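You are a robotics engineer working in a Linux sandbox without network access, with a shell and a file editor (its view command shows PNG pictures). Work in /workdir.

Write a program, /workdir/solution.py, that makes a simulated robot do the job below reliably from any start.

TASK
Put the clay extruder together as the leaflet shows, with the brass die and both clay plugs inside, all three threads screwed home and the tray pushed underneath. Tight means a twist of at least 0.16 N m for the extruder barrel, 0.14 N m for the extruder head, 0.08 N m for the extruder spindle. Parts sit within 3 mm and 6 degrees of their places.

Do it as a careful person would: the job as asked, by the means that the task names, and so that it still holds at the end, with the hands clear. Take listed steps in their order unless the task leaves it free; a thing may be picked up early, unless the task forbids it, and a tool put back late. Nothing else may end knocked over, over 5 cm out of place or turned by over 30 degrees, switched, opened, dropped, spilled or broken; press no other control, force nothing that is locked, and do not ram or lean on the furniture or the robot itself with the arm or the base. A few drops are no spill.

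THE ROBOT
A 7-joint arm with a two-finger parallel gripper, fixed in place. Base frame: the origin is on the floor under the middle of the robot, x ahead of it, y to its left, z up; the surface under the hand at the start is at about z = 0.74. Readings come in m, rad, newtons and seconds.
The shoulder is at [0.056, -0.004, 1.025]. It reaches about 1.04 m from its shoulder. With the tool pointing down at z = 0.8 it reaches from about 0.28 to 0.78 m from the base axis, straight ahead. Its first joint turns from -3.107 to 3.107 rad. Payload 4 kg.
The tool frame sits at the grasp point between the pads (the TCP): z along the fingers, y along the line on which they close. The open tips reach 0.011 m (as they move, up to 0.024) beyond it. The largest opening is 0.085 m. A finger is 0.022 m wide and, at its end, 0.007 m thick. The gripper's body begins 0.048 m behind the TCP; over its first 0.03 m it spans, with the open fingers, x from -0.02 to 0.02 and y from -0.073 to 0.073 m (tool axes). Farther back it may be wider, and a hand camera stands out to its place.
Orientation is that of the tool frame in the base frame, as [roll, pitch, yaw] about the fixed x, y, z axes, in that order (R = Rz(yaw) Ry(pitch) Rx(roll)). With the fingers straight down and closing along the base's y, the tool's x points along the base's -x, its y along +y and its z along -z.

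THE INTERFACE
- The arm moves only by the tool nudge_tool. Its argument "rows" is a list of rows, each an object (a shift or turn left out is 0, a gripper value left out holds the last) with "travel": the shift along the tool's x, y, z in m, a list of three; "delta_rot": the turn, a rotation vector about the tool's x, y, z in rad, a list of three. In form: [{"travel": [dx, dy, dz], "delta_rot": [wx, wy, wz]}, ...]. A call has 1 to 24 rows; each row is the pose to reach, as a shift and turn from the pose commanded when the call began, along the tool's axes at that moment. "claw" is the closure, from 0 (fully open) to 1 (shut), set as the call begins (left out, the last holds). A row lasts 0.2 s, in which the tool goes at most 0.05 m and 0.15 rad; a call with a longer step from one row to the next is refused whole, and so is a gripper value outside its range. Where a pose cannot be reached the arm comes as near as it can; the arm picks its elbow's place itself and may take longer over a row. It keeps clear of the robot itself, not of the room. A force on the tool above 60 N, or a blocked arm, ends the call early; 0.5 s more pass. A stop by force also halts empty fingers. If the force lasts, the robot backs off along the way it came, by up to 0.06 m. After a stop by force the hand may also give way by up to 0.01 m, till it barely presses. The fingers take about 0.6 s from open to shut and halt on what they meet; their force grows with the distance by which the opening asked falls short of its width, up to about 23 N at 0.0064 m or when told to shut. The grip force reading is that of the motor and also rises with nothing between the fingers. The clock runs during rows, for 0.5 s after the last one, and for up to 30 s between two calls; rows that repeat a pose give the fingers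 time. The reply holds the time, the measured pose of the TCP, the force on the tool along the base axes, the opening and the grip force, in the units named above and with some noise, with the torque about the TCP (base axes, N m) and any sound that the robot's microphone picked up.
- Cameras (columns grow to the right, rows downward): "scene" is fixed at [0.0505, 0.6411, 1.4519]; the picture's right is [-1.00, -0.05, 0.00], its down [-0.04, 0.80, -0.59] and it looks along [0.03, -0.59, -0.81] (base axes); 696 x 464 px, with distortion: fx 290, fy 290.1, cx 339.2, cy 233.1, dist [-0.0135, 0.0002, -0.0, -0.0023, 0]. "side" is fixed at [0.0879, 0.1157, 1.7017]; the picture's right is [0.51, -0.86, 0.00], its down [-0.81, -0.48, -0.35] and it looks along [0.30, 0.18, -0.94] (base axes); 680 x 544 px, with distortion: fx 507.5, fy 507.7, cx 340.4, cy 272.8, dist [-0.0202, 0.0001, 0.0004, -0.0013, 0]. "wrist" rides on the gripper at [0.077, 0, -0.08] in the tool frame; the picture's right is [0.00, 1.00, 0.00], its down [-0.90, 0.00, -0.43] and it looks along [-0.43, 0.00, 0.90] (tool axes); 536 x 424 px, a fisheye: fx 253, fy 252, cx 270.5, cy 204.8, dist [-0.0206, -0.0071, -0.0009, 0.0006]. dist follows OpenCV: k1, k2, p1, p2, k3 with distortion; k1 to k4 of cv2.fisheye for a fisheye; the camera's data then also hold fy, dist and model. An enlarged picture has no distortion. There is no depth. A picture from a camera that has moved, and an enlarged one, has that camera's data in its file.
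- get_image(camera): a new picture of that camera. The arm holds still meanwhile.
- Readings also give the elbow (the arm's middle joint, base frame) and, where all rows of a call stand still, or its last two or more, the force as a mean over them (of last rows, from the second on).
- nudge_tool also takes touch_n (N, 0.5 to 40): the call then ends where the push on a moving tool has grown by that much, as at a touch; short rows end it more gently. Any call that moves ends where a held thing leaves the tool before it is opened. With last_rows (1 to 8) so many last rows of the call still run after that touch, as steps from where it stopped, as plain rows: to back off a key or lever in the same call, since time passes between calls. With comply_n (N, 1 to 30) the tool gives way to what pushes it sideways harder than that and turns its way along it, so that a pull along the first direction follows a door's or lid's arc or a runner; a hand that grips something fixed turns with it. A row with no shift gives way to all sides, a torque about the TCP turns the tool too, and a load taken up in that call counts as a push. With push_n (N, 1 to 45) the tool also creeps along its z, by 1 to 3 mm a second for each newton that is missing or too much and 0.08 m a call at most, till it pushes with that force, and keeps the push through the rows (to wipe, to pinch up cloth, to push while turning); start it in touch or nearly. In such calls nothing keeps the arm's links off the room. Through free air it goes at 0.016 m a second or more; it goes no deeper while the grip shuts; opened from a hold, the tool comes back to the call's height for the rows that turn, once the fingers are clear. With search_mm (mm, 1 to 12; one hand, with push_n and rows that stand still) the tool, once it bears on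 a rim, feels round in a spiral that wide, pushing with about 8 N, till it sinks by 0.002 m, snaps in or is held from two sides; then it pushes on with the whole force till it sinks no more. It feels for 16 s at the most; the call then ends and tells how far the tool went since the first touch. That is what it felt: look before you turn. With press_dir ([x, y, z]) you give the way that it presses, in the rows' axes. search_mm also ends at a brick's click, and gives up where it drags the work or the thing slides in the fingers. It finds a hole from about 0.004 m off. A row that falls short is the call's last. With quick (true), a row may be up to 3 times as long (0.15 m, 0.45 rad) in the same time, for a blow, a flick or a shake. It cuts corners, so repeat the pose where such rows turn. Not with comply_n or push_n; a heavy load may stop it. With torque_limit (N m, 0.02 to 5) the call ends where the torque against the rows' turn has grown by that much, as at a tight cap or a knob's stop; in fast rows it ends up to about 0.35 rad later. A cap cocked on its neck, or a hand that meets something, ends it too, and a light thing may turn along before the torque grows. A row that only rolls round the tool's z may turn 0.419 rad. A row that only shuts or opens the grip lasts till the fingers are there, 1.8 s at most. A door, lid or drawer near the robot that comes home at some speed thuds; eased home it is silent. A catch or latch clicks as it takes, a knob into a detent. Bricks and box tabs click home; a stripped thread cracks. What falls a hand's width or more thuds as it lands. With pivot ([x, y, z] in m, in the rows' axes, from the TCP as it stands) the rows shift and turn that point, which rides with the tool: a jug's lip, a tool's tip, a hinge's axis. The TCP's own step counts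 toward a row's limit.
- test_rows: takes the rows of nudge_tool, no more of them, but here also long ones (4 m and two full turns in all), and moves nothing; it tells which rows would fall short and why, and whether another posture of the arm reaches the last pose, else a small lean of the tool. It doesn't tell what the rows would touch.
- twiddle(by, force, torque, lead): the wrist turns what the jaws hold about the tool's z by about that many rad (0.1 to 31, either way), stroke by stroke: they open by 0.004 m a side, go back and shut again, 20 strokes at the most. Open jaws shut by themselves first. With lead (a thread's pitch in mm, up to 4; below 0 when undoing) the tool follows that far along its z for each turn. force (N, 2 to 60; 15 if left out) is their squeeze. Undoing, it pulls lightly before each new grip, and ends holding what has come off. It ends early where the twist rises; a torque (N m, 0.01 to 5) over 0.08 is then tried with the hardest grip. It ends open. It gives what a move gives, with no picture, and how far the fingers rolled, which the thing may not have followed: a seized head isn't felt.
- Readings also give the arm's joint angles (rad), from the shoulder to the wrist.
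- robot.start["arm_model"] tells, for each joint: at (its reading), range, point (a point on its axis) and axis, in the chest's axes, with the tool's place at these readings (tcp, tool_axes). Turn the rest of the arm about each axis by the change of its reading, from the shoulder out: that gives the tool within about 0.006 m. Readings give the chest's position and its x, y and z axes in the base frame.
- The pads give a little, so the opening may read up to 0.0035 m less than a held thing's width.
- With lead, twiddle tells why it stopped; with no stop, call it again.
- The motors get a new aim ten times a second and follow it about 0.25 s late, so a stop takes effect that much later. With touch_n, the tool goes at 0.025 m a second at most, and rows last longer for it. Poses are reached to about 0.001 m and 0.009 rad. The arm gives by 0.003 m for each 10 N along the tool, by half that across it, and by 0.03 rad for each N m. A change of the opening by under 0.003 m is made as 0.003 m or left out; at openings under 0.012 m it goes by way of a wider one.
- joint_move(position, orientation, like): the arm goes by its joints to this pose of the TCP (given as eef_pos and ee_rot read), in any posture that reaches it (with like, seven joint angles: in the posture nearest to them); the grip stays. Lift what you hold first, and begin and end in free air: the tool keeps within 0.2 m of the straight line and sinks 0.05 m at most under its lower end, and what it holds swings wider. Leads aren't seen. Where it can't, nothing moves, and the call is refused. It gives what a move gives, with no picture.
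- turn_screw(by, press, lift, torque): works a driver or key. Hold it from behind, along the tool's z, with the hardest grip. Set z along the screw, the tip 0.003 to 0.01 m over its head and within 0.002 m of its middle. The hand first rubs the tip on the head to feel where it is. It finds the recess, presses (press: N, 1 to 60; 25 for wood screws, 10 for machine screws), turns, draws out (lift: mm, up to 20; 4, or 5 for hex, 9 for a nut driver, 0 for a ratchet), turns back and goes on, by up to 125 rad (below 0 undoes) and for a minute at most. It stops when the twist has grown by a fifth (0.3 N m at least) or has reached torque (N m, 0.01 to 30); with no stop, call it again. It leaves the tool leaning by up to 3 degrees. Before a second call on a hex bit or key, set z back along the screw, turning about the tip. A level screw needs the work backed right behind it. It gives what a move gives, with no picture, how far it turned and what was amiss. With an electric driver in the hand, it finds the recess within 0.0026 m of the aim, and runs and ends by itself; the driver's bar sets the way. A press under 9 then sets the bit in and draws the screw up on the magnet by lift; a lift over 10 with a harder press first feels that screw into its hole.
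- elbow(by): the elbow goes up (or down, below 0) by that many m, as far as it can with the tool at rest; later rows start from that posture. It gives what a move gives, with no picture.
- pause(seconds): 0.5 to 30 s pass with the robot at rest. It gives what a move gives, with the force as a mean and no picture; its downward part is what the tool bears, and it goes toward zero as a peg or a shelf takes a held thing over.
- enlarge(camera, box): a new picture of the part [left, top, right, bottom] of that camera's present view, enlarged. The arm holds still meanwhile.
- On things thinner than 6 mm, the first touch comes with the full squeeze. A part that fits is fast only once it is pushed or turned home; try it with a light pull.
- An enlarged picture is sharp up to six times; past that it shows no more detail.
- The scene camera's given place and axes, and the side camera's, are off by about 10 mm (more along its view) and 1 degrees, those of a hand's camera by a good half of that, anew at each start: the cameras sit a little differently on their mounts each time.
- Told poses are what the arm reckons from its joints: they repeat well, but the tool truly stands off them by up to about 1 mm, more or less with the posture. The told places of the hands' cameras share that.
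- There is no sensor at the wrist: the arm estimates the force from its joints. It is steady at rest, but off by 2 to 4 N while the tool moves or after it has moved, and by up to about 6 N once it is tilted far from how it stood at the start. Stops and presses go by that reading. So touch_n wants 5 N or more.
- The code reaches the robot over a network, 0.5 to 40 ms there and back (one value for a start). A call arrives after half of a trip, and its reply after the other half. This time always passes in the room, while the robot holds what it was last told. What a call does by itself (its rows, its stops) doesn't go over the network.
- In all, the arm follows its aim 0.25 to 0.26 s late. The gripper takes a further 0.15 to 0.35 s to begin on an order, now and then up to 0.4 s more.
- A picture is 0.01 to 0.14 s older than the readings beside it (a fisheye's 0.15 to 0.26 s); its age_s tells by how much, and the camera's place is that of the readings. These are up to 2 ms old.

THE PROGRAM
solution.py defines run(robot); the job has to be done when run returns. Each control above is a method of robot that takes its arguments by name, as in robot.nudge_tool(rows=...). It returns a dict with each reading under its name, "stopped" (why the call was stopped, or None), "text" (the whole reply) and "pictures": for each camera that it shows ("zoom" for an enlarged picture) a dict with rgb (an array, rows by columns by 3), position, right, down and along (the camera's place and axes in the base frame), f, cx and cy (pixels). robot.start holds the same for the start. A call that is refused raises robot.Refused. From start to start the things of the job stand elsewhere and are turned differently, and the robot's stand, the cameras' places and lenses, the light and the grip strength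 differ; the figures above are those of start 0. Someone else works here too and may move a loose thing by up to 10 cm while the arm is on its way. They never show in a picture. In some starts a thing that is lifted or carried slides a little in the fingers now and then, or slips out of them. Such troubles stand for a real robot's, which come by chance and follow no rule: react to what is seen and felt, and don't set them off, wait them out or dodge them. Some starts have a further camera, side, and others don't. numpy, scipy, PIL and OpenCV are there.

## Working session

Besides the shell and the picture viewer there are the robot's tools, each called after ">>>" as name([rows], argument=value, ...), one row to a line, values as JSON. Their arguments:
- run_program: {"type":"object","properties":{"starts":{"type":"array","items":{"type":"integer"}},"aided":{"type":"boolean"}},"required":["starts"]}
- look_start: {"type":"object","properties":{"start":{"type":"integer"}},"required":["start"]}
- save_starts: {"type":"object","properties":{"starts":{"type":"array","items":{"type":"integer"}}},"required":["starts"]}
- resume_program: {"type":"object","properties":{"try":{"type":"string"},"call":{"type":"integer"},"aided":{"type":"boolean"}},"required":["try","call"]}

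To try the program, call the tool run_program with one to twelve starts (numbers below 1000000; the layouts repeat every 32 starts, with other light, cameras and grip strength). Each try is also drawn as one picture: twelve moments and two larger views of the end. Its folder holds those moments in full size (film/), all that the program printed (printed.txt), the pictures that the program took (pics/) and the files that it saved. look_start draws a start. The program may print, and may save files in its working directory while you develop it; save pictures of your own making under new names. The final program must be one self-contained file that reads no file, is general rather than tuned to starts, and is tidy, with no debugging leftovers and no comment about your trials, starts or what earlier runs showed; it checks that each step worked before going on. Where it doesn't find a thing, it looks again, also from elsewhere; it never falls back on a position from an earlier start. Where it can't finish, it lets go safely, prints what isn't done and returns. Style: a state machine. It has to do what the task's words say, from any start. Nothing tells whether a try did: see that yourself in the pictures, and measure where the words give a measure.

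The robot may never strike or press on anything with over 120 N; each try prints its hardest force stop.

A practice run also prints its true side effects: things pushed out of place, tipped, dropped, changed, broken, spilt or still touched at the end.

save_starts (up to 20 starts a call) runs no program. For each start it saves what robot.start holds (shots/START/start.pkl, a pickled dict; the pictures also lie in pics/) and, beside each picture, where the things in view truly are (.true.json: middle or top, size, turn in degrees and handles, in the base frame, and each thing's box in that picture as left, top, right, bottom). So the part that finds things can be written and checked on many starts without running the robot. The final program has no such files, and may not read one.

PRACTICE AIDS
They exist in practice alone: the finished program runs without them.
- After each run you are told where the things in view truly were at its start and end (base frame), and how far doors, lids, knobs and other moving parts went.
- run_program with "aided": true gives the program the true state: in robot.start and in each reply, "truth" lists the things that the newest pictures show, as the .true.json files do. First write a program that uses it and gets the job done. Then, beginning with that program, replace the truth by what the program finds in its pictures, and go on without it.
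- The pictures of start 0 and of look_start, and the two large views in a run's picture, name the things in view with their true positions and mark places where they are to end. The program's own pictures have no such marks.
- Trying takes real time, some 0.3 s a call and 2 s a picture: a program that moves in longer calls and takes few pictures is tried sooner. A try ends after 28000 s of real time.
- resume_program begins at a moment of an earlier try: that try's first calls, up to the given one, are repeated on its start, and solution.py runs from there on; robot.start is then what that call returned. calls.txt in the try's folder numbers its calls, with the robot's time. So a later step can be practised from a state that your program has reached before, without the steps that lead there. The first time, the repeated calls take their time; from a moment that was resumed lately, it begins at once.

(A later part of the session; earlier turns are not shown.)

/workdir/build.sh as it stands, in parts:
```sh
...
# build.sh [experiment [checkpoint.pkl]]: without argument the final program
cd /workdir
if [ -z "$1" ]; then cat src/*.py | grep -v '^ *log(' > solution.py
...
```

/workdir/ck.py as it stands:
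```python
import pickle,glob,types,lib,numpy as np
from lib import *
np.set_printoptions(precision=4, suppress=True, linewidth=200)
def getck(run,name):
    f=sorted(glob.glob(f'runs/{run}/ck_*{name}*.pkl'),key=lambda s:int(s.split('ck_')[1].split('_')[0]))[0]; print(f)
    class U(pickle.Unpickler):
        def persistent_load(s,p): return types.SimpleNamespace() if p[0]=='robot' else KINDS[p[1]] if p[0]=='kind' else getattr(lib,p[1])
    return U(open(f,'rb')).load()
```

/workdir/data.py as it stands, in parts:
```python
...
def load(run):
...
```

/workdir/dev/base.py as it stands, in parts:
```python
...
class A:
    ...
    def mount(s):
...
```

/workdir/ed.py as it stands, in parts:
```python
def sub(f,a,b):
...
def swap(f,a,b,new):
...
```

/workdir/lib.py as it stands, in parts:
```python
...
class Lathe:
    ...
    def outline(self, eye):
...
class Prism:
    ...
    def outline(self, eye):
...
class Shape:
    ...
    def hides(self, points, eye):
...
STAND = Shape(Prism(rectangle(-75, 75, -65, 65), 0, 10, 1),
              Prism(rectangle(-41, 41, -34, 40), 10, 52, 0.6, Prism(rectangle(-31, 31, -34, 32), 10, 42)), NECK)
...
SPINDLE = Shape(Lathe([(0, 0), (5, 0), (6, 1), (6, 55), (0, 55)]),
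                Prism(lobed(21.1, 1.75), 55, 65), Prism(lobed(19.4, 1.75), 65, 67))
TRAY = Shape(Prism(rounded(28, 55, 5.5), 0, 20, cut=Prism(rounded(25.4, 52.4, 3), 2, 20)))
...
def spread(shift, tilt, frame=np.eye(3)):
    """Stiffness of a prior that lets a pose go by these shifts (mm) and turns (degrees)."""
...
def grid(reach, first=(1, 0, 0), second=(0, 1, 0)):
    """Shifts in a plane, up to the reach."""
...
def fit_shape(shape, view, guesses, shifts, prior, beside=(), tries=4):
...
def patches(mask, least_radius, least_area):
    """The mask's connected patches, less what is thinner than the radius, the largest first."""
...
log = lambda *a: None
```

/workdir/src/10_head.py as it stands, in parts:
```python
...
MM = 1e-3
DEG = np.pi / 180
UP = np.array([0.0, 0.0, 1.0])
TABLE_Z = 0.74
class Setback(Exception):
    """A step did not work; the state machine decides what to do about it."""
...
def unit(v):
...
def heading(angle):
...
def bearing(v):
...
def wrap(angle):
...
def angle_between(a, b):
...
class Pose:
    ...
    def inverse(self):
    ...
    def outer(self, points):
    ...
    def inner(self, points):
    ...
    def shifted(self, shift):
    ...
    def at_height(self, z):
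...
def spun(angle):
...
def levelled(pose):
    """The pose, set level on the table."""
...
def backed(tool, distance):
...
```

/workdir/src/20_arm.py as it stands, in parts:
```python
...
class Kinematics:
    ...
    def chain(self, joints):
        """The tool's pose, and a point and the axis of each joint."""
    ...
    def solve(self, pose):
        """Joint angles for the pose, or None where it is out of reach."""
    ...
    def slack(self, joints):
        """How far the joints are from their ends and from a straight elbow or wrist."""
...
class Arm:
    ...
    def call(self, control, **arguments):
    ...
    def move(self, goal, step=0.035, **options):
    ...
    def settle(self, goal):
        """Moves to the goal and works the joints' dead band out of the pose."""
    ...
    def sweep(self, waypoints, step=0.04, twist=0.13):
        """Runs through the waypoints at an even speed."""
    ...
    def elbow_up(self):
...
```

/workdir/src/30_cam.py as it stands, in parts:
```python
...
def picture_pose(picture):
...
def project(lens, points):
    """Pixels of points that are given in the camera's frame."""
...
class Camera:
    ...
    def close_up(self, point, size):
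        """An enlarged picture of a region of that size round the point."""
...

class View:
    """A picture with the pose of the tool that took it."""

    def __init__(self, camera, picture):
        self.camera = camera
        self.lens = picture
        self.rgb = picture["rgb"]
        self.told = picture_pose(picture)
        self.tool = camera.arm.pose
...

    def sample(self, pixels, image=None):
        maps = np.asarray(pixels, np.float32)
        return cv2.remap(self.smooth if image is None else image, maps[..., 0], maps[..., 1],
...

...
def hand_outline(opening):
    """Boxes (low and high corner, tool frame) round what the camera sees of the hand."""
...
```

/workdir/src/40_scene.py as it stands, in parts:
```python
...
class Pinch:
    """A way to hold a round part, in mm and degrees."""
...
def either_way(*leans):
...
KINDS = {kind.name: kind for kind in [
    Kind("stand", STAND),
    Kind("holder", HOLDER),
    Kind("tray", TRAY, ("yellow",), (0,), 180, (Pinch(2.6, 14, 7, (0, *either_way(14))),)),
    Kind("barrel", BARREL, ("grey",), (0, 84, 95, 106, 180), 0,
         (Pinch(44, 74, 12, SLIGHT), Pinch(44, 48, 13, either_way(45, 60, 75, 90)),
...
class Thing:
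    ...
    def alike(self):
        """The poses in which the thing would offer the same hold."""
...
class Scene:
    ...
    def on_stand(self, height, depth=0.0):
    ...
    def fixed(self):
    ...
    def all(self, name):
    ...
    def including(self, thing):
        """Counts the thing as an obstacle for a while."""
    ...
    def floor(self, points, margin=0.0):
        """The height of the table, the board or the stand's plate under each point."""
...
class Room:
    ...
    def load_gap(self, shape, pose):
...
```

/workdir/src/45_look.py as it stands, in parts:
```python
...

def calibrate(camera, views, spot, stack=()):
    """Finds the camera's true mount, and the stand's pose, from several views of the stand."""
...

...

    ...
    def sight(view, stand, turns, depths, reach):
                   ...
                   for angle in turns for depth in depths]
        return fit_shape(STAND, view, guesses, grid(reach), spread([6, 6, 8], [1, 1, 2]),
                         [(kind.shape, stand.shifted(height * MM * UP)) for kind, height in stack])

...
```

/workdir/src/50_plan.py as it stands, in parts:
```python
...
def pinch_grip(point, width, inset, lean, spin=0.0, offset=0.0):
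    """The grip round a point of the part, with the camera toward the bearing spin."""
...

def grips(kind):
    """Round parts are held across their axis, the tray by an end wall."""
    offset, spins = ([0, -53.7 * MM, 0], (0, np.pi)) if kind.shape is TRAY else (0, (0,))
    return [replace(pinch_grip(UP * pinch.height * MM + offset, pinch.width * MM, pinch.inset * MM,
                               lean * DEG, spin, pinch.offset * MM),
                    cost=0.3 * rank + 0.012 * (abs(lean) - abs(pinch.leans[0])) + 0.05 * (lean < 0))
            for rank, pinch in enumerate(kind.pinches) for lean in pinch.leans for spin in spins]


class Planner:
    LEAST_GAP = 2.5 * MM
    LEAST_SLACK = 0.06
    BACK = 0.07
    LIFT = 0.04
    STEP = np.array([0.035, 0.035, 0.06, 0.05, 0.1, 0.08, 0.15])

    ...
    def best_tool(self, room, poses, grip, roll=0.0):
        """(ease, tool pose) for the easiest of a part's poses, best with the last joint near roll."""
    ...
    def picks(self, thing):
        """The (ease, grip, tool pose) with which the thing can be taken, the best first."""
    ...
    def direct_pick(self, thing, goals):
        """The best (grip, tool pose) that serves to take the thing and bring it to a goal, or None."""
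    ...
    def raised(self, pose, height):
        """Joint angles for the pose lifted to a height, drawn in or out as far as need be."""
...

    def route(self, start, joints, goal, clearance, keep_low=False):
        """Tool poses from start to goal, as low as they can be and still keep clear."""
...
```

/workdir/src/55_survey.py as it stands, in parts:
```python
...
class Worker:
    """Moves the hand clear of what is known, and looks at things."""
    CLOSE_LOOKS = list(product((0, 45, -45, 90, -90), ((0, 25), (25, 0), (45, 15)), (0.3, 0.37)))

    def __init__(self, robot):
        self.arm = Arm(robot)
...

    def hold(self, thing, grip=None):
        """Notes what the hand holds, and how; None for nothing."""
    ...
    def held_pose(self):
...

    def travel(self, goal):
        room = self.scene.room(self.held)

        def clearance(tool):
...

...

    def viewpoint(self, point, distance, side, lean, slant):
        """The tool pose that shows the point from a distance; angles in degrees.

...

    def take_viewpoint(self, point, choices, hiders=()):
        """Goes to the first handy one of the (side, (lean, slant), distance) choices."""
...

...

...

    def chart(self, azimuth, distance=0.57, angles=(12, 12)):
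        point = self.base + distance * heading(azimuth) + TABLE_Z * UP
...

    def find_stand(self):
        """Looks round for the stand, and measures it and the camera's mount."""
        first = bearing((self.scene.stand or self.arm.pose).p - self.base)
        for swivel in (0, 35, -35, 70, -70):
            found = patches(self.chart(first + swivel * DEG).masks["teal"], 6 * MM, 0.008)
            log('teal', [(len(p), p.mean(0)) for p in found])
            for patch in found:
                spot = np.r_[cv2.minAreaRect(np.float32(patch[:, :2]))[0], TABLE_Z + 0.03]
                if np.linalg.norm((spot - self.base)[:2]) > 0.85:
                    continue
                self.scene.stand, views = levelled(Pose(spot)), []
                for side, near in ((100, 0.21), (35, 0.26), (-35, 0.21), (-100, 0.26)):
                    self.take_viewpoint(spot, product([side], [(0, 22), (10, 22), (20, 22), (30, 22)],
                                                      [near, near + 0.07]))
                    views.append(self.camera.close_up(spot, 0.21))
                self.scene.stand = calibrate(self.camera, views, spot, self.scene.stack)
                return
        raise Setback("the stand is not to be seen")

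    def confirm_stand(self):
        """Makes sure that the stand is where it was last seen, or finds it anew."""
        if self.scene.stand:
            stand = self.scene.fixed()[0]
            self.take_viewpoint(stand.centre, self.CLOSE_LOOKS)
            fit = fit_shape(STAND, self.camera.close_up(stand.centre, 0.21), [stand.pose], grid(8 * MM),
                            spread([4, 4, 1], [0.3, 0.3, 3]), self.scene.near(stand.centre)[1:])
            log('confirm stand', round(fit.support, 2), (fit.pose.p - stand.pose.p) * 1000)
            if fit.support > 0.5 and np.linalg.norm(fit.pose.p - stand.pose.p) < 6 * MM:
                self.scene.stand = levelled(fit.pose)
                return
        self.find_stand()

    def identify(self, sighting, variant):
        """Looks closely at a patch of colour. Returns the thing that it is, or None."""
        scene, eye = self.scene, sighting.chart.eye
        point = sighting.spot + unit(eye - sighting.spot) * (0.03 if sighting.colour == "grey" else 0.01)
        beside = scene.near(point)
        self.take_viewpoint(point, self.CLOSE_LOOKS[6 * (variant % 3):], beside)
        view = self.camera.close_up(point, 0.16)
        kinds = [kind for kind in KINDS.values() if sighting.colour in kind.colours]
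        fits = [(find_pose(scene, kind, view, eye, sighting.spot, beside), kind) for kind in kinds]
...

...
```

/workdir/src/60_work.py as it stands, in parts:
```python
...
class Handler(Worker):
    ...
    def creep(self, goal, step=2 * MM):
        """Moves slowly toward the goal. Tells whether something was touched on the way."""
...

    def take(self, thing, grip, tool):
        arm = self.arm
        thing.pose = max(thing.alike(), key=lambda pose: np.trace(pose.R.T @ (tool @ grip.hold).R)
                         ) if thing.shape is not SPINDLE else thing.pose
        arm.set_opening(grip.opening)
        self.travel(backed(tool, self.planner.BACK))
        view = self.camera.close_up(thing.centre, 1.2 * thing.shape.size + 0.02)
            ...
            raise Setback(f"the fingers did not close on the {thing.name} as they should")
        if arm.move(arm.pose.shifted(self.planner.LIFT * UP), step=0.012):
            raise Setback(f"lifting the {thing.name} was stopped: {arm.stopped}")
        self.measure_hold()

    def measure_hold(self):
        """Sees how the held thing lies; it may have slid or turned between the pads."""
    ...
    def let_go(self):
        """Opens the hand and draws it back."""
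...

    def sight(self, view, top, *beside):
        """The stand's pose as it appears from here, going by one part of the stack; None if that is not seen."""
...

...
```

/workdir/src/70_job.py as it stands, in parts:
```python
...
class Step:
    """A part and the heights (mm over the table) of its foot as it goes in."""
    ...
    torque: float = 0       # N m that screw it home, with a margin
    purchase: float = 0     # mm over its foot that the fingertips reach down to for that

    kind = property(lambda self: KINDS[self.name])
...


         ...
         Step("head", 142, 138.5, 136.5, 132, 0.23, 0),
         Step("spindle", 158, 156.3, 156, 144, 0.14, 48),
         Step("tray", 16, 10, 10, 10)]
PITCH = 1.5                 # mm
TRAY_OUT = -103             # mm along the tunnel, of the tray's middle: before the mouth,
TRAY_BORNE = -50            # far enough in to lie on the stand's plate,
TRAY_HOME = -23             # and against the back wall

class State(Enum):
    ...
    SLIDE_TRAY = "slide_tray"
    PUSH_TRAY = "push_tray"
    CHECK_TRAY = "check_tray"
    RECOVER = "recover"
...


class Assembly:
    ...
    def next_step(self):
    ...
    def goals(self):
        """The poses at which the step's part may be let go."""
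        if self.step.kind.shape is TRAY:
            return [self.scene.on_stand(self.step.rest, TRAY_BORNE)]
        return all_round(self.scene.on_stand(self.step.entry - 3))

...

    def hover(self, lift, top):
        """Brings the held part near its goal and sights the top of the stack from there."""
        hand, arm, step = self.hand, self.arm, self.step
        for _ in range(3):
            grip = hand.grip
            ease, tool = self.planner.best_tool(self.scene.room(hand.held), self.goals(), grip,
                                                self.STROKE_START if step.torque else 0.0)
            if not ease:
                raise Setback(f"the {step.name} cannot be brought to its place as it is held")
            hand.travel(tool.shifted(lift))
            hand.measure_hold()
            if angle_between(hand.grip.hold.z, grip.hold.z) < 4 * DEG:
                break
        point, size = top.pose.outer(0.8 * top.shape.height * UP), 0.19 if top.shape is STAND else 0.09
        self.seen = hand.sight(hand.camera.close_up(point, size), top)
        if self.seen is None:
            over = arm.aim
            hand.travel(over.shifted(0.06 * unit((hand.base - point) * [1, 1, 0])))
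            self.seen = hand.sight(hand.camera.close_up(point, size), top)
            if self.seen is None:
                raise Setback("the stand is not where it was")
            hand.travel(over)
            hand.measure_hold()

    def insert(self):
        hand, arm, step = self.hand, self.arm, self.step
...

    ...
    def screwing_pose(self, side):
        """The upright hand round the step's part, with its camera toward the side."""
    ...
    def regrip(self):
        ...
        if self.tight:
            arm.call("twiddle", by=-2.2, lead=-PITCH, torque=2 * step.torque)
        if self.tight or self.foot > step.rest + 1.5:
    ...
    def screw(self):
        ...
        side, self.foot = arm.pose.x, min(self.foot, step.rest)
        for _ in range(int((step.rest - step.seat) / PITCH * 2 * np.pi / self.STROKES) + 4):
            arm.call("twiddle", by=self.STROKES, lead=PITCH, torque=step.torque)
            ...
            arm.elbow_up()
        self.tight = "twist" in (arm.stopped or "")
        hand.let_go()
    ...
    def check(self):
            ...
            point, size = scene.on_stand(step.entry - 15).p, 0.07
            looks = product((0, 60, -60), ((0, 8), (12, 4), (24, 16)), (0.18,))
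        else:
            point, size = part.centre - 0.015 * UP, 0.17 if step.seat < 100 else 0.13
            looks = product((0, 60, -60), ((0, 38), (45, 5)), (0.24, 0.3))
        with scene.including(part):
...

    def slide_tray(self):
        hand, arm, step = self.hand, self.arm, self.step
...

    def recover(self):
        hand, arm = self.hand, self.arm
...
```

```bash
cd /workdir && cp -r src /tmp/src_014 && cat > /tmp/e1.py <<'E'
import sys; sys.path.insert(0,'/workdir')
from ed import *

swap('30_cam.py', 'class View:', '    def sample(', '''class Outlook:
    """What the camera would have before it with the tool at a pose."""

    def __init__(self, camera, tool):
        self.camera = camera
        self.tool = tool
        self.lens = camera.lens
        self.told = tool @ camera.told_mount
        self.opening = camera.arm.width
        self.load = [(shape, tool @ hold) for shape, hold in camera.load]

    @property
    def eye(self):
        """The camera's pose, corrected by what is known of its mount."""
        return self.told @ self.camera.told_mount.inverse() @ self.camera.mount

    def pixels(self, points):
        return project(self.lens, self.eye.inner(points))

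    def shows(self, points, hiders=(), margin=3):
        """Which points are in the picture and not behind the hand, its load or a (shape, pose)."""
        u, v = self.pixels(points).T
        height, width = self.lens["rgb"].shape[:2]
        start = self.tool.inner(points)
        ray = self.camera.mount.p - start + 1e-9
        seen = (u > margin) & (u < width - margin) & (v > margin) & (v < height - margin)
        seen &= unit(-ray) @ self.camera.mount.z > 0.53
        for low, high in hand_outline(self.opening):
            a, b = (low - start) / ray, (high - start) / ray
            enter, leave = np.minimum(a, b).max(1), np.maximum(a, b).min(1)
            seen &= ~((enter < leave) & (leave > 0) & (enter < 1))
        for shape, pose in [*hiders, *self.load]:
            seen[seen] = ~shape.hides(pose.inner(points[seen]), pose.inner(self.eye.p))
        return seen


class View(Outlook):
    """A picture with the pose of the tool that took it."""

    def __init__(self, camera, picture):
        super().__init__(camera, camera.arm.pose)
        self.lens = picture
        self.told = picture_pose(picture)
        self.rgb = picture["rgb"]
        self.smooth = cv2.GaussianBlur(self.rgb.astype(np.float32), (0, 0), 0.8)

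    def edges(self, shape, pose, beside=(), most=1200):
        """The shape's visible edge points (its own frame), their pixels and normals."""
        lines = shape.outline(pose.inner(self.eye.p))
        lines = lines[::len(lines) // most + 1]
        lines = lines[self.shows(pose.outer(lines[:, :3]), [(shape, pose), *beside])]
        pixels = self.pixels(pose.outer(lines[:, :3]))
        along = unit(self.pixels(pose.outer(lines[:, :3] + 0.1 * MM * lines[:, 3:])) - pixels)
        return lines[:, :3], pixels, along[:, ::-1] * [1, -1]

''')

# ---- tray grip
sub('40_scene.py', '(Pinch(2.6, 14, 7, (0, *either_way(14))),)', '(Pinch(56, 12, 0, (45, 55, 38, -30, -20)),)')
swap('50_plan.py', 'def grips(kind):', 'class Planner', '''def grips(kind):
    """Round parts are held across their axis, the tray across one end."""
    found = []
    for rank, pinch in enumerate(kind.pinches):
        for lean in pinch.leans:
            point, spin = UP * pinch.height * MM, 0.0
            if kind.shape is TRAY:
                point, spin = point - [0, 30 * MM, 0], np.sign(lean) * np.pi / 2
            grip = pinch_grip(point, pinch.width * MM, pinch.inset * MM, lean * DEG, spin, pinch.offset * MM)
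            grip.cost = 0.3 * rank + 0.012 * abs(abs(lean) - abs(pinch.leans[0])) + 0.05 * (lean < 0)
            found.append(grip)
    return found


''')

# ---- routes
swap('50_plan.py', '    def route(', None, '''    def paths(self, start, joints, goal, keep_low):
        """Ways from start to goal as lists of tool poses, the lowest first."""
        first, last = (self.kinematics.solve(pose) for pose in (start, goal))
        first = joints.copy() if first is None else first
        first[6] = joints[6] + wrap(first[6] - joints[6])
        back = (start.p - goal.p) * [1, 1, 0]
        vias = [[]]
        if keep_low and np.linalg.norm(back) > 0.16:
            vias = [[goal.shifted(distance * unit(back))] for distance in (0.11, 0.15)] + vias
        for height, via in product((0, *np.arange(min(start.p[2], goal.p[2]) + 0.02, 1.2, 0.025)), vias):
            low = max(height, start.p[2])
            stops = [first, self.raised(start, height),
                     *(self.raised(pose.at_height(z), 0) for pose in via if low < goal.p[2]
                       for z in (low, goal.p[2])),
                     self.raised(goal, height), last]
            if all(stop is not None for stop in stops):
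                path = np.vstack([np.linspace(a, b, int(np.abs((b - a) / self.STEP).max()) + 2)[1:]
                                  for a, b in zip(stops, stops[1:])])
                yield [self.kinematics.chain(point)[0] for point in path[:-1]] + [goal]

    def route(self, start, joints, goal, clearance, keep_low=False):
        """The lowest way that keeps clear; only near its ends may it be as tight as they are."""
        ends = [(start.p, clearance(start)), (goal.p, clearance(goal))]
        if self.kinematics.slack(self.kinematics.solve(goal)) < 0 or ends[1][1] < 1 * MM:
            raise Setback("a pose is out of reach")

        def needed(pose):
            return min(gap - 2 * MM + 0.2 * max(np.linalg.norm(pose.p - point) - 0.03, 0) for point, gap in ends)

        for margin in (18 * MM, 9 * MM):
            for poses in self.paths(start, joints, goal, keep_low):
                if all(clearance(pose) >= min(margin, needed(pose)) for pose in poses):
                    return poses
        raise Setback("no clear way for the arm")
''')

# ---- worker
swap('55_survey.py', '    def travel(', '    def viewpoint(', '''    def clearance(self, room, tool):
        gap = room.gap(tool, self.arm.width)
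        return min(gap, room.load_gap(self.held.shape, tool @ self.grip.hold)) if self.held else gap

    def travel(self, goal):
        room = self.scene.room(self.held)
        route = self.planner.route(self.arm.pose, self.arm.joints, goal,
                                   lambda tool: self.clearance(room, tool), bool(self.held))
        stopped = self.arm.sweep(route, step=0.025 if self.held else 0.04)
        if stopped:
            raise Setback(f"the arm was stopped on its way: {stopped}")
        self.arm.elbow_up()

''')
swap('55_survey.py', '    def take_viewpoint(', '    def chart(', '''    def take_viewpoint(self, point, choices, hiders=(), size=0.04, floor=0.0):
        """Goes to the first handy one of the (side, (lean, slant), distance) choices.

        A region of that size is to be in view, and hand and load are to stay over the floor.
        """
        room = self.scene.room(self.held)
        probes = point + 0.015 * UP + np.array([size / 2 * heading(k * np.pi / 4) for k in range(8)])

        def merit(tool):
            lowest = min(tool.p[2] - 0.025, (tool @ self.grip.hold).outer(self.held.shape.points)[:, 2].min()
                         if self.held else np.inf)
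            ease = self.planner.ease(room, [(tool, self.arm.width)])
            if not ease or lowest < floor or self.held and self.clearance(room, tool) < 0.02:
                return 0.0
            return min(ease, 1.4) / (3 - 2 * Outlook(self.camera, tool).shows(probes, hiders).mean())

        tool = max((self.viewpoint(point, distance, side, *angles) for side, angles, distance in choices), key=merit)
        if not merit(tool):
            raise Setback("there is no place to look from")
        self.travel(tool)

''')
swap('55_survey.py', '    def find_stand(', '    def identify(', '''    def find_stand(self):
        """Looks round for the stand. The first time, it serves to measure the camera's mount."""
        known = self.scene.stand
        first = bearing((known or self.arm.pose).p - self.base)
        for swivel in (0, 35, -35, 70, -70):
            found = patches(self.chart(first + swivel * DEG).masks["teal"], 6 * MM, 0.008)
            log('teal', [(len(p), p.mean(0)) for p in found])
            for patch in found:
                spot = np.r_[cv2.minAreaRect(np.float32(patch[:, :2]))[0], TABLE_Z]
                if np.linalg.norm((spot - self.base)[:2]) > 0.85:
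                    continue
                if known is None:
                    self.scene.stand = self.measure_stand(spot + 0.03 * UP)
                    return
                if self.refind_stand(Pose(spot, known.R), 0.05, 44) and self.refind_stand(self.scene.stand):
                    return
        raise Setback("the stand is not to be seen")

    def measure_stand(self, spot):
        views = []
        with self.scene.including(Thing(KINDS["stand"], levelled(Pose(spot)))):
            for side, near in ((100, 0.21), (35, 0.26), (-35, 0.21), (-100, 0.26)):
                self.take_viewpoint(spot, product([side], [(0, 22), (10, 22), (20, 22), (30, 22)],
                                                  [near, near + 0.07]))
                views.append(self.camera.close_up(spot, 0.21))
        return calibrate(self.camera, views, spot)

    def refind_stand(self, guess, reach=8 * MM, turns=0):
        """Looks for the stand within that reach, and so many degrees, of a guess. Tells whether it is there."""
        scene, point = self.scene, guess.p + 0.03 * UP
        stack = [(kind.shape, guess.shifted(height * MM * UP)) for kind, height in scene.stack]
        crown = max(thing.points[:, 2].max() for thing in scene.fixed())
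        self.take_viewpoint(point, self.STAND_LOOKS, stack, 0.15, crown + 0.015)
        view = self.camera.close_up(point, 0.2 + 2 * reach)
        guesses = [guess @ spun(angle * DEG) for angle in range(-turns, turns + 1, 4)]
        fit = fit_shape(STAND, view, guesses, grid(reach), spread([4, 4, 1], [0.3, 0.3, 3]), stack)
        log('refind stand', round(fit.support, 2), round(fit.merit), (fit.pose.p - guess.p) * 1000)
        found = fit.support > 0.45 and np.linalg.norm(fit.pose.p - guess.p) < reach
        if found:
            scene.stand = levelled(fit.pose)
        return found

    def confirm_stand(self):
        """Makes sure that the stand is where it was last seen, or finds it anew."""
        if not (self.scene.stand and self.refind_stand(self.scene.stand)):
            self.find_stand()

''')
sub('55_survey.py', '''(0.3, 0.37)))
''', '''(0.3, 0.37)))
    STAND_LOOKS = list(product((0, 45, -45), ((0, 15), (0, 0), (25, 0), (12, -8), (40, 5)), (0.3, 0.36, 0.42)))
''')
sub('45_look.py', 'def calibrate(camera, views, spot, stack=()):', 'def calibrate(camera, views, spot):')
sub('45_look.py', '''spread([6, 6, 8], [1, 1, 2]),
                         [(kind.shape, stand.shifted(height * MM * UP)) for kind, height in stack])''', '''spread([6, 6, 8], [1, 1, 2]))''')

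# ---- handler
sub('60_work.py', '''    def take(self, thing, grip, tool):
        arm = self.arm
        thing.pose = max(thing.alike(), key=lambda pose: np.trace(pose.R.T @ (tool @ grip.hold).R)
                         ) if thing.shape is not SPINDLE else thing.pose
''', '''    def grasp(self, thing, grip, tool):
        """Goes to the thing, sees where exactly it lies, and shuts the fingers on it."""
        arm = self.arm
        if thing.shape is not SPINDLE:
            thing.pose = tool @ grip.hold
''')
sub('60_work.py', '''        if arm.move(arm.pose.shifted(self.planner.LIFT * UP), step=0.012):
            raise Setback(f"lifting the {thing.name} was stopped: {arm.stopped}")
''', '''
    def take(self, thing, grip, tool):
        self.grasp(thing, grip, tool)
        if self.arm.move(self.arm.pose.shifted(self.planner.LIFT * UP), step=0.012):
            raise Setback(f"lifting the {thing.name} was stopped: {self.arm.stopped}")
''')
sub('60_work.py', '''    def sight(self, view, top, *beside):''', '''    def sighting_pose(self, tool, top):
        """A pose near that of the tool from which the hand and its load leave the top in view."""
        room, points = self.scene.room(self.held), top.points[::len(top.points) // 150]
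        points = points[points[:, 2] > top.points[:, 2].max() - 0.065]

        def merit(pose):
            if not self.planner.ease(room, [(pose, self.arm.width)]) or self.clearance(room, pose) < 8 * MM:
                return -1.0
            share = Outlook(self.camera, pose).shows(points).mean()
            return min(share, 0.45) - np.linalg.norm(pose.p - tool.p)

        steps = np.arange(-4, 5) * 0.045
        log('share', Outlook(self.camera, tool).shows(points).mean())
        if merit(tool) > 0.3:
            return tool
        return max((tool.shifted(shift) for shift in product(steps, steps, [0.0])), key=merit)

    def sight(self, view, top, *beside):''')

# ---- job
sub('70_job.py', '''    purchase: float = 0     # mm over its foot that the fingertips reach down to for that
''', '''    purchase: float = 0     # how far over its foot the fingertips stay for that
    pitch: float = 1.5
''')
sub('70_job.py', 'Step("spindle", 158, 156.3, 156, 144, 0.14, 48)', 'Step("spindle", 158, 156.3, 154.5, 144, 0.14, 48, 2.5)')
sub('70_job.py', 'PITCH = 1.5                 # mm\n', '')
sub('70_job.py', 'TRAY_BORNE = -50            # far enough in to lie on the stand\'s plate,\n', '')
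sub('70_job.py', 'self.scene.on_stand(self.step.rest, TRAY_BORNE)', 'self.scene.on_stand(self.step.rest, TRAY_HOME)')
sub('70_job.py', '''    PUSH_TRAY = "push_tray"
''', '''    REGRIP_TRAY = "regrip_tray"
    SEAT_TRAY = "seat_tray"
''')
swap('70_job.py', '    def hover(', '    def insert(', '''    def hover(self, lift, top):
        """Brings the held part near its goal, sighting the top of the stack on the way."""
        hand, step = self.hand, self.step
        point, size = top.pose.outer(0.8 * top.shape.height * UP), 0.19 if top.shape is STAND else 0.09
        for _ in range(3):
            grip = hand.grip
            ease, tool = self.planner.best_tool(self.scene.room(hand.held), self.goals(), grip,
                                                self.STROKE_START if step.torque else 0.0)
            if not ease:
                raise Setback(f"the {step.name} cannot be brought to its place as it is held")
            tool = tool.shifted(lift)
            aside = hand.sighting_pose(tool, top)
            hand.travel(aside)
            self.seen = hand.sight(hand.camera.close_up(point, size), top)
            if self.seen is None:
                raise Setback("the stand is not where it was")
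            if aside is not tool:
                hand.travel(tool)
            hand.measure_hold()
            if angle_between(hand.grip.hold.z, grip.hold.z) < 4 * DEG:
                return
        raise Setback(f"the {step.name} keeps turning in the fingers")

''')
sub('70_job.py', 'lead=-PITCH', 'lead=-step.pitch')
swap('70_job.py', '        for _ in range(int((step.rest', '        self.tight = "twist"', '''        sink = step.pitch * self.STROKES / (2 * np.pi)
        for _ in range(int((step.rest - step.seat) / sink) + 4):
            roll = arm.joints[6]
            arm.call("twiddle", by=self.STROKES, lead=step.pitch, torque=step.torque)
            if arm.stopped:
                break
            self.foot = max(step.seat, self.foot - sink)
            start = self.screwing_pose(side)
            arm.sweep([start @ spun((roll - arm.joints[6]) / 2), start])
            arm.elbow_up()
            arm.settle(start)
''')
sub('70_job.py', "looks = product((0, 60, -60), ((0, 38), (45, 5)), (0.24, 0.3))", "looks = product((0, 60, -60), ((0, 38), (45, 5), (30, -10), (22, -15)), (0.24, 0.3))")
sub('70_job.py', "looks = product((0, 60, -60), ((0, 8), (12, 4), (24, 16)), (0.18,))", "looks = product((0, 60, -60), ((0, 8), (12, 4), (24, 16), (30, 28)), (0.18,))")
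swap('70_job.py', '    def slide_tray(', '    def recover(', '''    def tray_pose(self, depth, height):
        """The tool's pose with the held tray at that place before or in the tunnel."""
        return self.seen @ Pose(np.array([0, depth, height]) * MM) @ self.hand.grip.hold.inverse()

    def slide_tray(self):
        hand, step = self.hand, self.step
        self.hover((TRAY_OUT - TRAY_HOME) * MM * self.scene.stand.y + 0.028 * UP, self.scene.fixed()[0])
        if (hand.creep(self.tray_pose(TRAY_OUT, step.entry), 5 * MM)
                or hand.creep(self.tray_pose(TRAY_HOME - 8, step.entry - 1), 4 * MM)):
            log('tray stop', self.seen.inner(hand.held_pose().p) * 1000, self.arm.force)
            self.arm.move(self.tray_pose(TRAY_OUT, step.entry + 1), step=0.01)
            raise Setback("the tray met something on its way into the tunnel")
        self.scene.loose.remove(hand.held)
        return State.SEAT_TRAY

    def seat_tray(self):
        """Pushes the held tray against the back wall and lets it down."""
        hand, arm, step = self.hand, self.arm, self.step
        arm.settle(self.tray_pose(TRAY_HOME - 4, step.seat + 2))
        hand.creep(self.tray_pose(TRAY_HOME + 2, step.seat + 2), 1 * MM)
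        log('seated', self.seen.inner(hand.held_pose().p) * 1000, self.arm.force, arm.stopped)
        hand.creep(arm.pose.shifted(-2 * MM * UP), 1 * MM)
        hand.let_go()
        return State.CHECK_TRAY

    def check_tray(self):
        hand, scene = self.hand, self.scene
        point = scene.on_stand(30, -60).p
        stack = [(thing.shape, thing.pose) for thing in scene.fixed()]
        hand.take_viewpoint(point, product((0, 60, -60), ((10, 5), (20, 15), (30, 22), (35, 10)), (0.3, 0.36)), stack[1:])
        view = hand.camera.close_up(point, 0.19)
        stand = fit_shape(STAND, view, [scene.stand], grid(8 * MM), spread([4, 4, 0.5], [0.3, 0.3, 2]), stack[1:])
        guesses = [stand.pose @ Pose(np.array([0, depth, self.step.seat]) * MM)
                   for depth in range(TRAY_HOME, -70, -4)]
        fit = fit_shape(TRAY, view, guesses, grid(4 * MM), spread([3, 3, 0.5], [0.5, 0.5, 3]), stack)
        miss = stand.pose.inner(fit.pose.p)[:2] / MM - [0, TRAY_HOME]
        log('tray', round(stand.support, 2), (stand.pose.p - scene.stand.p) * 1000, round(fit.support, 2), 'miss', miss, 'yaw', wrap(bearing(fit.pose.x) - bearing(stand.pose.x)) / DEG)
        if min(stand.support, fit.support) < 0.4:
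            self.offered = False
            return State.SURVEY
        scene.stand, self.tray = levelled(stand.pose), Thing(self.step.kind, fit.pose)
        return self.next_step() if np.linalg.norm(miss) < 2.2 else State.REGRIP_TRAY

    def regrip_tray(self):
        """Takes hold of the tray where it lies in the tunnel."""
        room, self.seen = self.scene.room(), self.scene.stand
        ease, tool, grip = max(((*self.planner.best_tool(room, [self.tray.pose], grip), grip)
                                for grip in grips(self.step.kind)), key=lambda pick: pick[0] - pick[2].cost)
        if not ease:
            raise Setback("the hand cannot get at the tray in the tunnel")
        with self.scene.including(self.tray):
            self.hand.grasp(self.tray, grip, tool)
        return State.SEAT_TRAY

''')
E
python3 /tmp/e1.py && ./build.sh full && python3 - <<'E'
from ck import *
import time
for run in ['014_start227','014_start224']:
    a=getck(run,'FETCH_tray'); h=a.hand
    t=a.scene.all('tray')[0]
    for e,g,tool in a.planner.picks(t): print(round(e,2), round(g.lean/DEG), round(g.cost,2), round(a.planner.best_tool(a.scene.room(t),a.goals(),g)[0],2))
    g,tool=a.planner.direct_pick(t,a.goals()); h.hold(t,g); h.arm.width=.055
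    top=a.scene.fixed()[0]
    hov=a.planner.best_tool(a.scene.room(t),a.goals(),g)[1].shifted((TRAY_OUT - TRAY_HOME) * MM * a.scene.stand.y + 0.028 * UP)
    t0=time.time(); s=h.sighting_pose(hov,top); print(s.p-hov.p, time.time()-t0)
    room=a.scene.room(t); st=tool.shifted(.04*UP)
    r=a.planner.route(st,h.arm.kinematics.solve(st),hov,lambda p:h.clearance(room,p),True); print(len(r),max(p.p[2] for p in r), time.time()-t0)
for run,n in [('014_start227','69_INSERT'),('014_start224','INSERT_barrel'),('014_start224','INSERT_die'),('014_start224','INSERT_plug'),('014_start224','INSERT_head'),('014_start224','INSERT_spindle'),('014_start224','INSERT_piston')]:
    a=getck(run,n); h=a.hand; top=a.scene.top()
    hov=a.planner.best_tool(a.scene.room(h.held),a.goals(),h.grip,1.2)[1].shifted(.033*UP)
    lib.log=print
    t0=time.time(); s=h.sighting_pose(hov,top); print(round(h.grip.lean/DEG), s.p-hov.p, Outlook(h.camera,s).shows(top.points[::20]).mean(), time.time()-t0)
E
```

```text
runs/014_start227/ck_470_FETCH_tray.pkl
1.42 45 0.0 0.0
1.47 38 0.08 0.0
1.65 20 0.35 0.0
1.51 30 0.23 0.0
0.77 55 0.12 0.0Traceback (most recent call last):
  File "<stdin>", line 7, in <module>
TypeError: cannot unpack non-iterable NoneType object
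```

```bash
cd /workdir && python3 - <<'E'
from ck import *
a=getck('014_start227','FETCH_tray'); h=a.hand
t=a.scene.all('tray')[0]; room=a.scene.room(t)
for g in grips(t.kind):
    tool=a.goals()[0]@g.hold.inverse()
    q=h.arm.kinematics.solve(tool)
    print(round(g.lean/DEG), q, round(h.arm.kinematics.slack(q),2),[round(room.gap(p,w)*1000,1) for p,w in [(tool,g.opening),(tool,g.width),(backed(tool,.025),g.opening),(backed(tool,.07),g.opening),(tool.shifted(.04*UP),g.width)]], [round(h.arm.kinematics.slack(h.arm.kinematics.solve(p)),2) for p in (backed(tool,.07),tool.shifted(.04*UP))])
print(a.scene.stand.p, bearing(a.scene.stand.y)/DEG, h.arm.kinematics.points, h.arm.kinematics.tool.p)
E
python3 lay2.py | cut -c1-150 | head -40
```

```text
runs/014_start227/ck_470_FETCH_tray.pkl
45 [ 0.6933  0.8326 -0.      2.2224  3.0327  0.6993 -3.1283] -0.07 [np.float64(7.3), np.float64(5.3), np.float64(30.0), np.float64(30.0), np.float64(20.9)] [np.float64(-0.07), np.float64(-0.05)]
55 [ 0.7054  0.9725 -0.      2.3158  3.0397  1.1058  3.1234] -0.07 [np.float64(5.6), np.float64(5.1), np.float64(27.7), np.float64(30.0), np.float64(21.6)] [np.float64(-0.05), np.float64(-0.08)]
38 [ 0.6852  0.7708 -0.      2.1291  3.0049  0.4231 -3.0886] -0.03 [np.float64(8.6), np.float64(5.7), np.float64(28.4), np.float64(30.0), np.float64(15.3)] [np.float64(0.0), np.float64(0.02)]
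30 [ 0.6767  0.7375 -0.      2.0007  2.8062  0.1257  0.2614] -0.02 [np.float64(10.3), np.float64(6.7), np.float64(24.2), np.float64(30.0), np.float64(18.5)] [np.float64(-0.1), np.float64(-0.11)]
20 [ 0.6673  0.7455 -0.      1.8143  0.1077  0.235   2.968 ] 0.09 [np.float64(10.1), np.float64(8.3), np.float64(18.8), np.float64(30.0), np.float64(16.6)] [np.float64(0.06), np.float64(0.05)]
[0.557  0.3762 0.74  ] 34.04164428453202 [[ 0.0598 -0.0001  0.8964]
 [ 0.0598 -0.0054  1.0248]
 [ 0.0598 -0.0119  1.2352]
 [ 0.0598 -0.0054  1.4456]
 [ 0.0599  0.0009  1.654 ]
 [ 0.0599  0.0011  1.76  ]
 [ 0.0599  0.0012  1.9275]] [0.0599 0.0012 2.0695]
0 3 die r0.53 a79 | stand r0.54 a47 y-47 | bar r0.35 a43 T95 y157 | head r0.48 a11 | pis r0.54 a59 | spi r0.53 a26 | plug r0.38 a72 | plug r0.59 a77 |
1 3 die r0.56 a45 T16 | stand r0.60 a32 y-40 | bar r0.48 a22 T95 y-68 | head r0.61 a4 | pis r0.45 a33 | spi r0.65 a15 | plug r0.70 a55 | plug r0.57 a6
2 3 die r0.49 a54 | stand r0.64 a41 y-42 | bar r0.60 a9 T95 y117 | head r0.45 a35 | pis r0.55 a80 | spi r0.66 a24 | plug r0.69 a52 | plug r0.66 a68 | 
3 3 die r0.65 a74 | stand r0.54 a43 y-54 | bar r0.57 a32 T95 y127 | head r0.41 a34 | pis r0.42 a47 | spi r0.56 a21 | plug r0.69 a58 | plug r0.57 a72 |
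4 3 die r0.63 a63 | stand r0.64 a49 y-76 | bar r0.72 a42 T95 y-45 | head r0.60 a9 | pis r0.52 a79 | spi r0.64 a28 | plug r0.45 a48 | plug r0.67 a71 | 
5 3 die r0.60 a80 | stand r0.55 a41 y-42 | bar r0.49 a18 T95 y-14 | head r0.68 a36 | pis r0.48 a74 | spi r0.56 a21 | plug r0.64 a69 | plug r0.56 a72 |
6 3 die r0.70 a67 | stand r0.60 a44 y-40 | bar r0.63 a34 T95 y134 | head r0.77 a20 | pis r0.49 a43 | spi r0.60 a22 | plug r0.68 a61 | plug r0.61 a69 |
7 3 die r0.63 a65 | stand r0.53 a44 y-49 | bar r0.73 a24 T106 y42 | head r0.49 a26 T20 | pis r0.41 a47 | spi r0.57 a21 | plug r0.66 a50 | plug r0.56 a
8 3 die r0.63 a65 | stand r0.53 a53 y-65 | bar r0.41 a6 T95 y169 | head r0.29 a38 | leaf r0.78 a51 y-42 | pis r0.65 a72 | spi r0.47 a29 | plug r0.51 a
9 3 die r0.56 a62 | stand r0.60 a43 y-42 | bar r0.77 a10 T83 y-57 | head r0.48 a36 | pis r0.65 a75 | spi r0.61 a23 | plug r0.71 a41 | plug r0.61 a71 |
10 3 die r0.49 a63 | stand r0.60 a48 y-32 | bar r0.58 a10 T95 y93 | head r0.70 a28 | pis r0.69 a71 | spi r0.59 a27 | plug r0.42 a50 | plug r0.64 a74 |
11 3 die r0.33 a35 | stand r0.55 a36 y-63 | bar r0.52 a-1 T95 y-11 | head r0.45 a14 | pis r0.40 a40 | spi r0.58 a15 | plug r0.55 a55 | plug r0.56 a68 
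12 3 die r0.39 a72 T29 | stand r0.56 a39 y-51 | bar r0.52 a10 T95 y87 | head r0.62 a-7 T19 | pis r0.49 a56 | spi r0.58 a16 | plug r0.60 a62 | plug r0.
13 3 die r0.45 a37 | stand r0.62 a38 y-44 | bar r0.69 a30 T95 y117 | head r0.58 a7 | pis r0.41 a48 | spi r0.63 a18 | plug r0.71 a52 | plug r0.58 a64 |
14 3 die r0.81 a61 | stand r0.65 a53 y-48 | bar r0.43 a45 T95 y-118 | head r0.66 a41 T15 | pis r0.47 a65 | spi r0.63 a33 | plug r0.76 a72 | plug r0.69
15 3 die r0.67 a51 T35 | stand r0.65 a38 y-33 | bar r0.75 a24 T95 y101 | head r0.60 a12 | pis r0.65 a72 | spi r0.67 a20 | plug r0.44 a36 | plug r0.65 
16 3 die r0.43 a56 | stand r0.62 a51 y-48 | bar r0.42 a48 T95 y114 | head r0.71 a32 | pis r0.60 a65 | spi r0.56 a31 | plug r0.59 a91 T28 | plug r0.67 
17 3 die r0.59 a67 | stand r0.56 a48 y-56 | bar r0.43 a39 T95 y114 | head r0.41 a9 T19 | pis r0.68 a69 | spi r0.54 a25 | plug r0.38 a73 | plug r0.59 a
18 3 die r0.44 a56 | stand r0.52 a41 y-40 | bar r0.57 a22 T95 y-115 | head r0.46 a3 | pis r0.37 a53 | spi r0.50 a19 | plug r0.54 a60 | plug r0.51 a74 
19 3 die r0.68 a66 | stand r0.62 a42 y-49 | bar r0.56 a2 T95 y127 | head r0.51 a23 | pis r0.41 a37 | spi r0.60 a23 | plug r0.53 a72 | plug r0.60 a69 |
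20 3 die r0.72 a47 | stand r0.61 a39 y-41 | bar r0.64 a30 T95 y116 | head r0.57 a6 | pis r0.65 a60 | spi r0.63 a18 | plug r0.52 a52 T28 | plug r0.59 a
21 3 die r0.53 a65 T17 | stand r0.72 a43 y-48 | bar r0.66 a16 T95 y-62 | head r0.63 a26 | pis r0.50 a42 | spi r0.70 a26 | plug r0.57 a52 | plug r0.70 
22 3 die r0.50 a45 | stand r0.63 a37 y-27 | bar r0.78 a15 T95 y134 | head r0.46 a29 | pis r0.69 a66 | spi r0.62 a17 | plug r0.68 a50 T27 | plug r0.59 
23 3 die r0.42 a24 | stand r0.58 a30 y-33 | bar r0.59 a0 T95 y-145 | head r0.73 a-3 T15 | pis r0.60 a60 | spi r0.59 a12 | plug r0.63 a43 | plug r0.52 
24 3 die r0.51 a75 T37 | stand r0.67 a52 y-42 | bar r0.46 a49 T95 y102 | head r0.68 a13 T17 | pis r0.49 a61 | spi r0.63 a33 | plug r0.77 a72 | plug r0
25 3 die r0.45 a73 | stand r0.61 a37 y-34 | bar r0.46 a15 T95 y-72 | head r0.68 a19 | pis r0.69 a52 | spi r0.61 a18 | plug r0.61 a53 | plug r0.59 a63 
26 3 die r0.72 a69 | stand r0.59 a46 y-30 | bar r0.49 a44 T95 y-98 | head r0.51 a7 | pis r0.73 a59 | spi r0.58 a26 | plug r0.44 a51 | plug r0.64 a73 |
27 3 die r0.33 a63 T17 | stand r0.53 a41 y-70 | bar r0.38 a21 T84 y157 | head r0.48 a4 | pis r0.42 a90 | spi r0.52 a18 | plug r0.52 a81 | plug r0.52 a
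28 3 die r0.36 a32 | stand r0.58 a38 y-47 | bar r0.44 a27 T95 y58 | head r0.56 a23 T19 | pis r0.68 a60 | spi r0.57 a15 | plug r0.45 a48 | plug r0.56 a
29 3 die r0.42 a51 | stand r0.59 a39 y-45 | bar r0.79 a35 T95 y-98 | head r0.60 a-3 T22 | pis r0.60 a71 | spi r0.62 a19 | plug r0.73 a58 | plug r0.60 
30 3 die r0.56 a78 | stand r0.65 a48 y-48 | bar r0.51 a24 T95 y-70 | head r0.71 a36 T23 | pis r0.58 a62 T35 | spi r0.63 a29 | plug r0.44 a51 | plug r0
31 3 die r0.77 a62 | stand r0.64 a47 y-33 | bar r0.64 a11 T96 y-56 | head r0.57 a7 | pis r0.50 a65 T38 | spi r0.62 a28 | plug r0.69 a58 | plug r0.69 a
```

```bash
cd /workdir && cat lay2.py | head -20; ls shots | tr '\n' ' '; python3 - <<'E'
import json,glob
f=sorted(glob.glob('shots/0/pics/*scene*.true.json'))[0]
d=json.load(open(f)); 
for t in (d if isinstance(d,list) else d['things']): 
    if 'tray' in t['name'] or 'stand' in t['name'] or 'board' in t['name']: print(t)
E
cat t7.py | head -50
```

```text
import json, glob, pickle, numpy as np
def things(s):
    th = {}
    for c in ['scene','side','wrist']:
        try:
            for t in json.load(open(f'shots/{s}/pics/000_{c}.true.json'))['things']:
                th[(t['name'],tuple(t['centre']))] = t
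        except FileNotFoundError: pass
    return list(th.values())
if __name__=='__main__':
  short={'brass twig die':'die','clay extruder stand':'stand','extruder barrel':'bar','extruder head':'head','extruder piston':'pis','extruder spindle':'spi','grey clay plug':'plug','yellow catch tray':'tray','extruder leaflet':'leaf'}
  for s in range(32):
    st = pickle.load(open(f'shots/{s}/start.pkl','rb'))
    o=[]
    for t in sorted(things(s),key=lambda t:t['name']):
        if t['name'] in short:
            c=t['centre']
            o.append('%s r%.2f a%d%s%s'%(short[t['name']],np.hypot(c[0]-.06,c[1]),np.degrees(np.arctan2(c[1],c[0]-.06)),(' T%d'%t['tilt'] if t['tilt'] else ''), ' y%d'%t['yaw'] if short[t['name']] in('stand','bar','leaf') else ''))
    print(s,len(st['pictures']),' | '.join(o))
0 1 10 11 12 13 14 15 16 17 18 19 2 20 21 22 23 24 25 26 27 28 29 3 30 31 4 5 6 7 8 9 {'name': 'clay extruder stand', 'centre': [0.429, 0.398, 0.772], 'size': [0.15, 0.13, 0.064], 'yaw': -47.0, 'tilt': 0, 'foot_top_z': [0.74, 0.804], 'box': [152, 284, 228, 364]}
{'name': 'yellow catch tray', 'centre': [0.647, 0.168, 0.762], 'size': [0.056, 0.11, 0.02], 'yaw': -48.0, 'tilt': 0, 'foot_top_z': [0.752, 0.772], 'box': [118, 220, 165, 254]}
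{'name': 'extruder ware board', 'centre': [0.577, 0.185, 0.761], 'size': [0.27, 0.32, 0.042], 'yaw': -48.0, 'tilt': 0, 'foot_top_z': [0.74, 0.782], 'box': [94, 194, 237, 315]}
from measure import *; import lib
from m6 import kindof
D=[load('013_start%d'%s) for s in (224,226,227,225)]
cal=lambda views:[v for v in views if v.kind=='zoom'][:4]
def mk(b1=1.2,b2=.8): return Shape(Prism(rectangle(-75,75,-65,65),0,10,b1),Prism(rectangle(-41,41,-34,40),10,52,b2,Prism(rectangle(-31,31,-34,32),10,42)),NECK)
for b1,b2 in ((0,0),(1,0),(1,.6),(1.3,1)):
    lib.STAND=mk(b1,b2); res={}; dm=[]
    for start,cam,views in D:
        S=calibrate(cam,cal(views),np.array(truth(start,views,'stand')[0]['centre'])); dm.append(((cam.mount.p-cam.told_mount.p)@cam.mount.z*1000).round(1))
        for a,v in zip(views,views[1:]):
            n=v.tag.split()[-1] if v.tag else ''
            if v.tag.startswith('FETCH') and a.tag!=v.tag and n in('die','plug','piston','head','spindle') and v.n<330:
                ts=[t for t in v.truth if kindof(t['name']) is KINDS[n] and t['tilt']==0]
                if not ts: continue
                t=min(ts,key=lambda t:np.linalg.norm(t['centre']-v.tool.p)); sh=KINDS[n].shape; z=.752 if t['foot_top_z'][0]>.746 else .74
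                P=Pose(np.r_[t['centre'][:2],z]); f=fit_shape(sh,v,[P@spun(a*DEG) for a in (range(0,60,5) if n=='spindle' else [0])],grid(.003),spread([4,4,4],[1,1,4]))
                res.setdefault(n,[]).append(round(float((f.pose.p[2]-z)*1000),1))
    print(b1,b2,dm,res)
```

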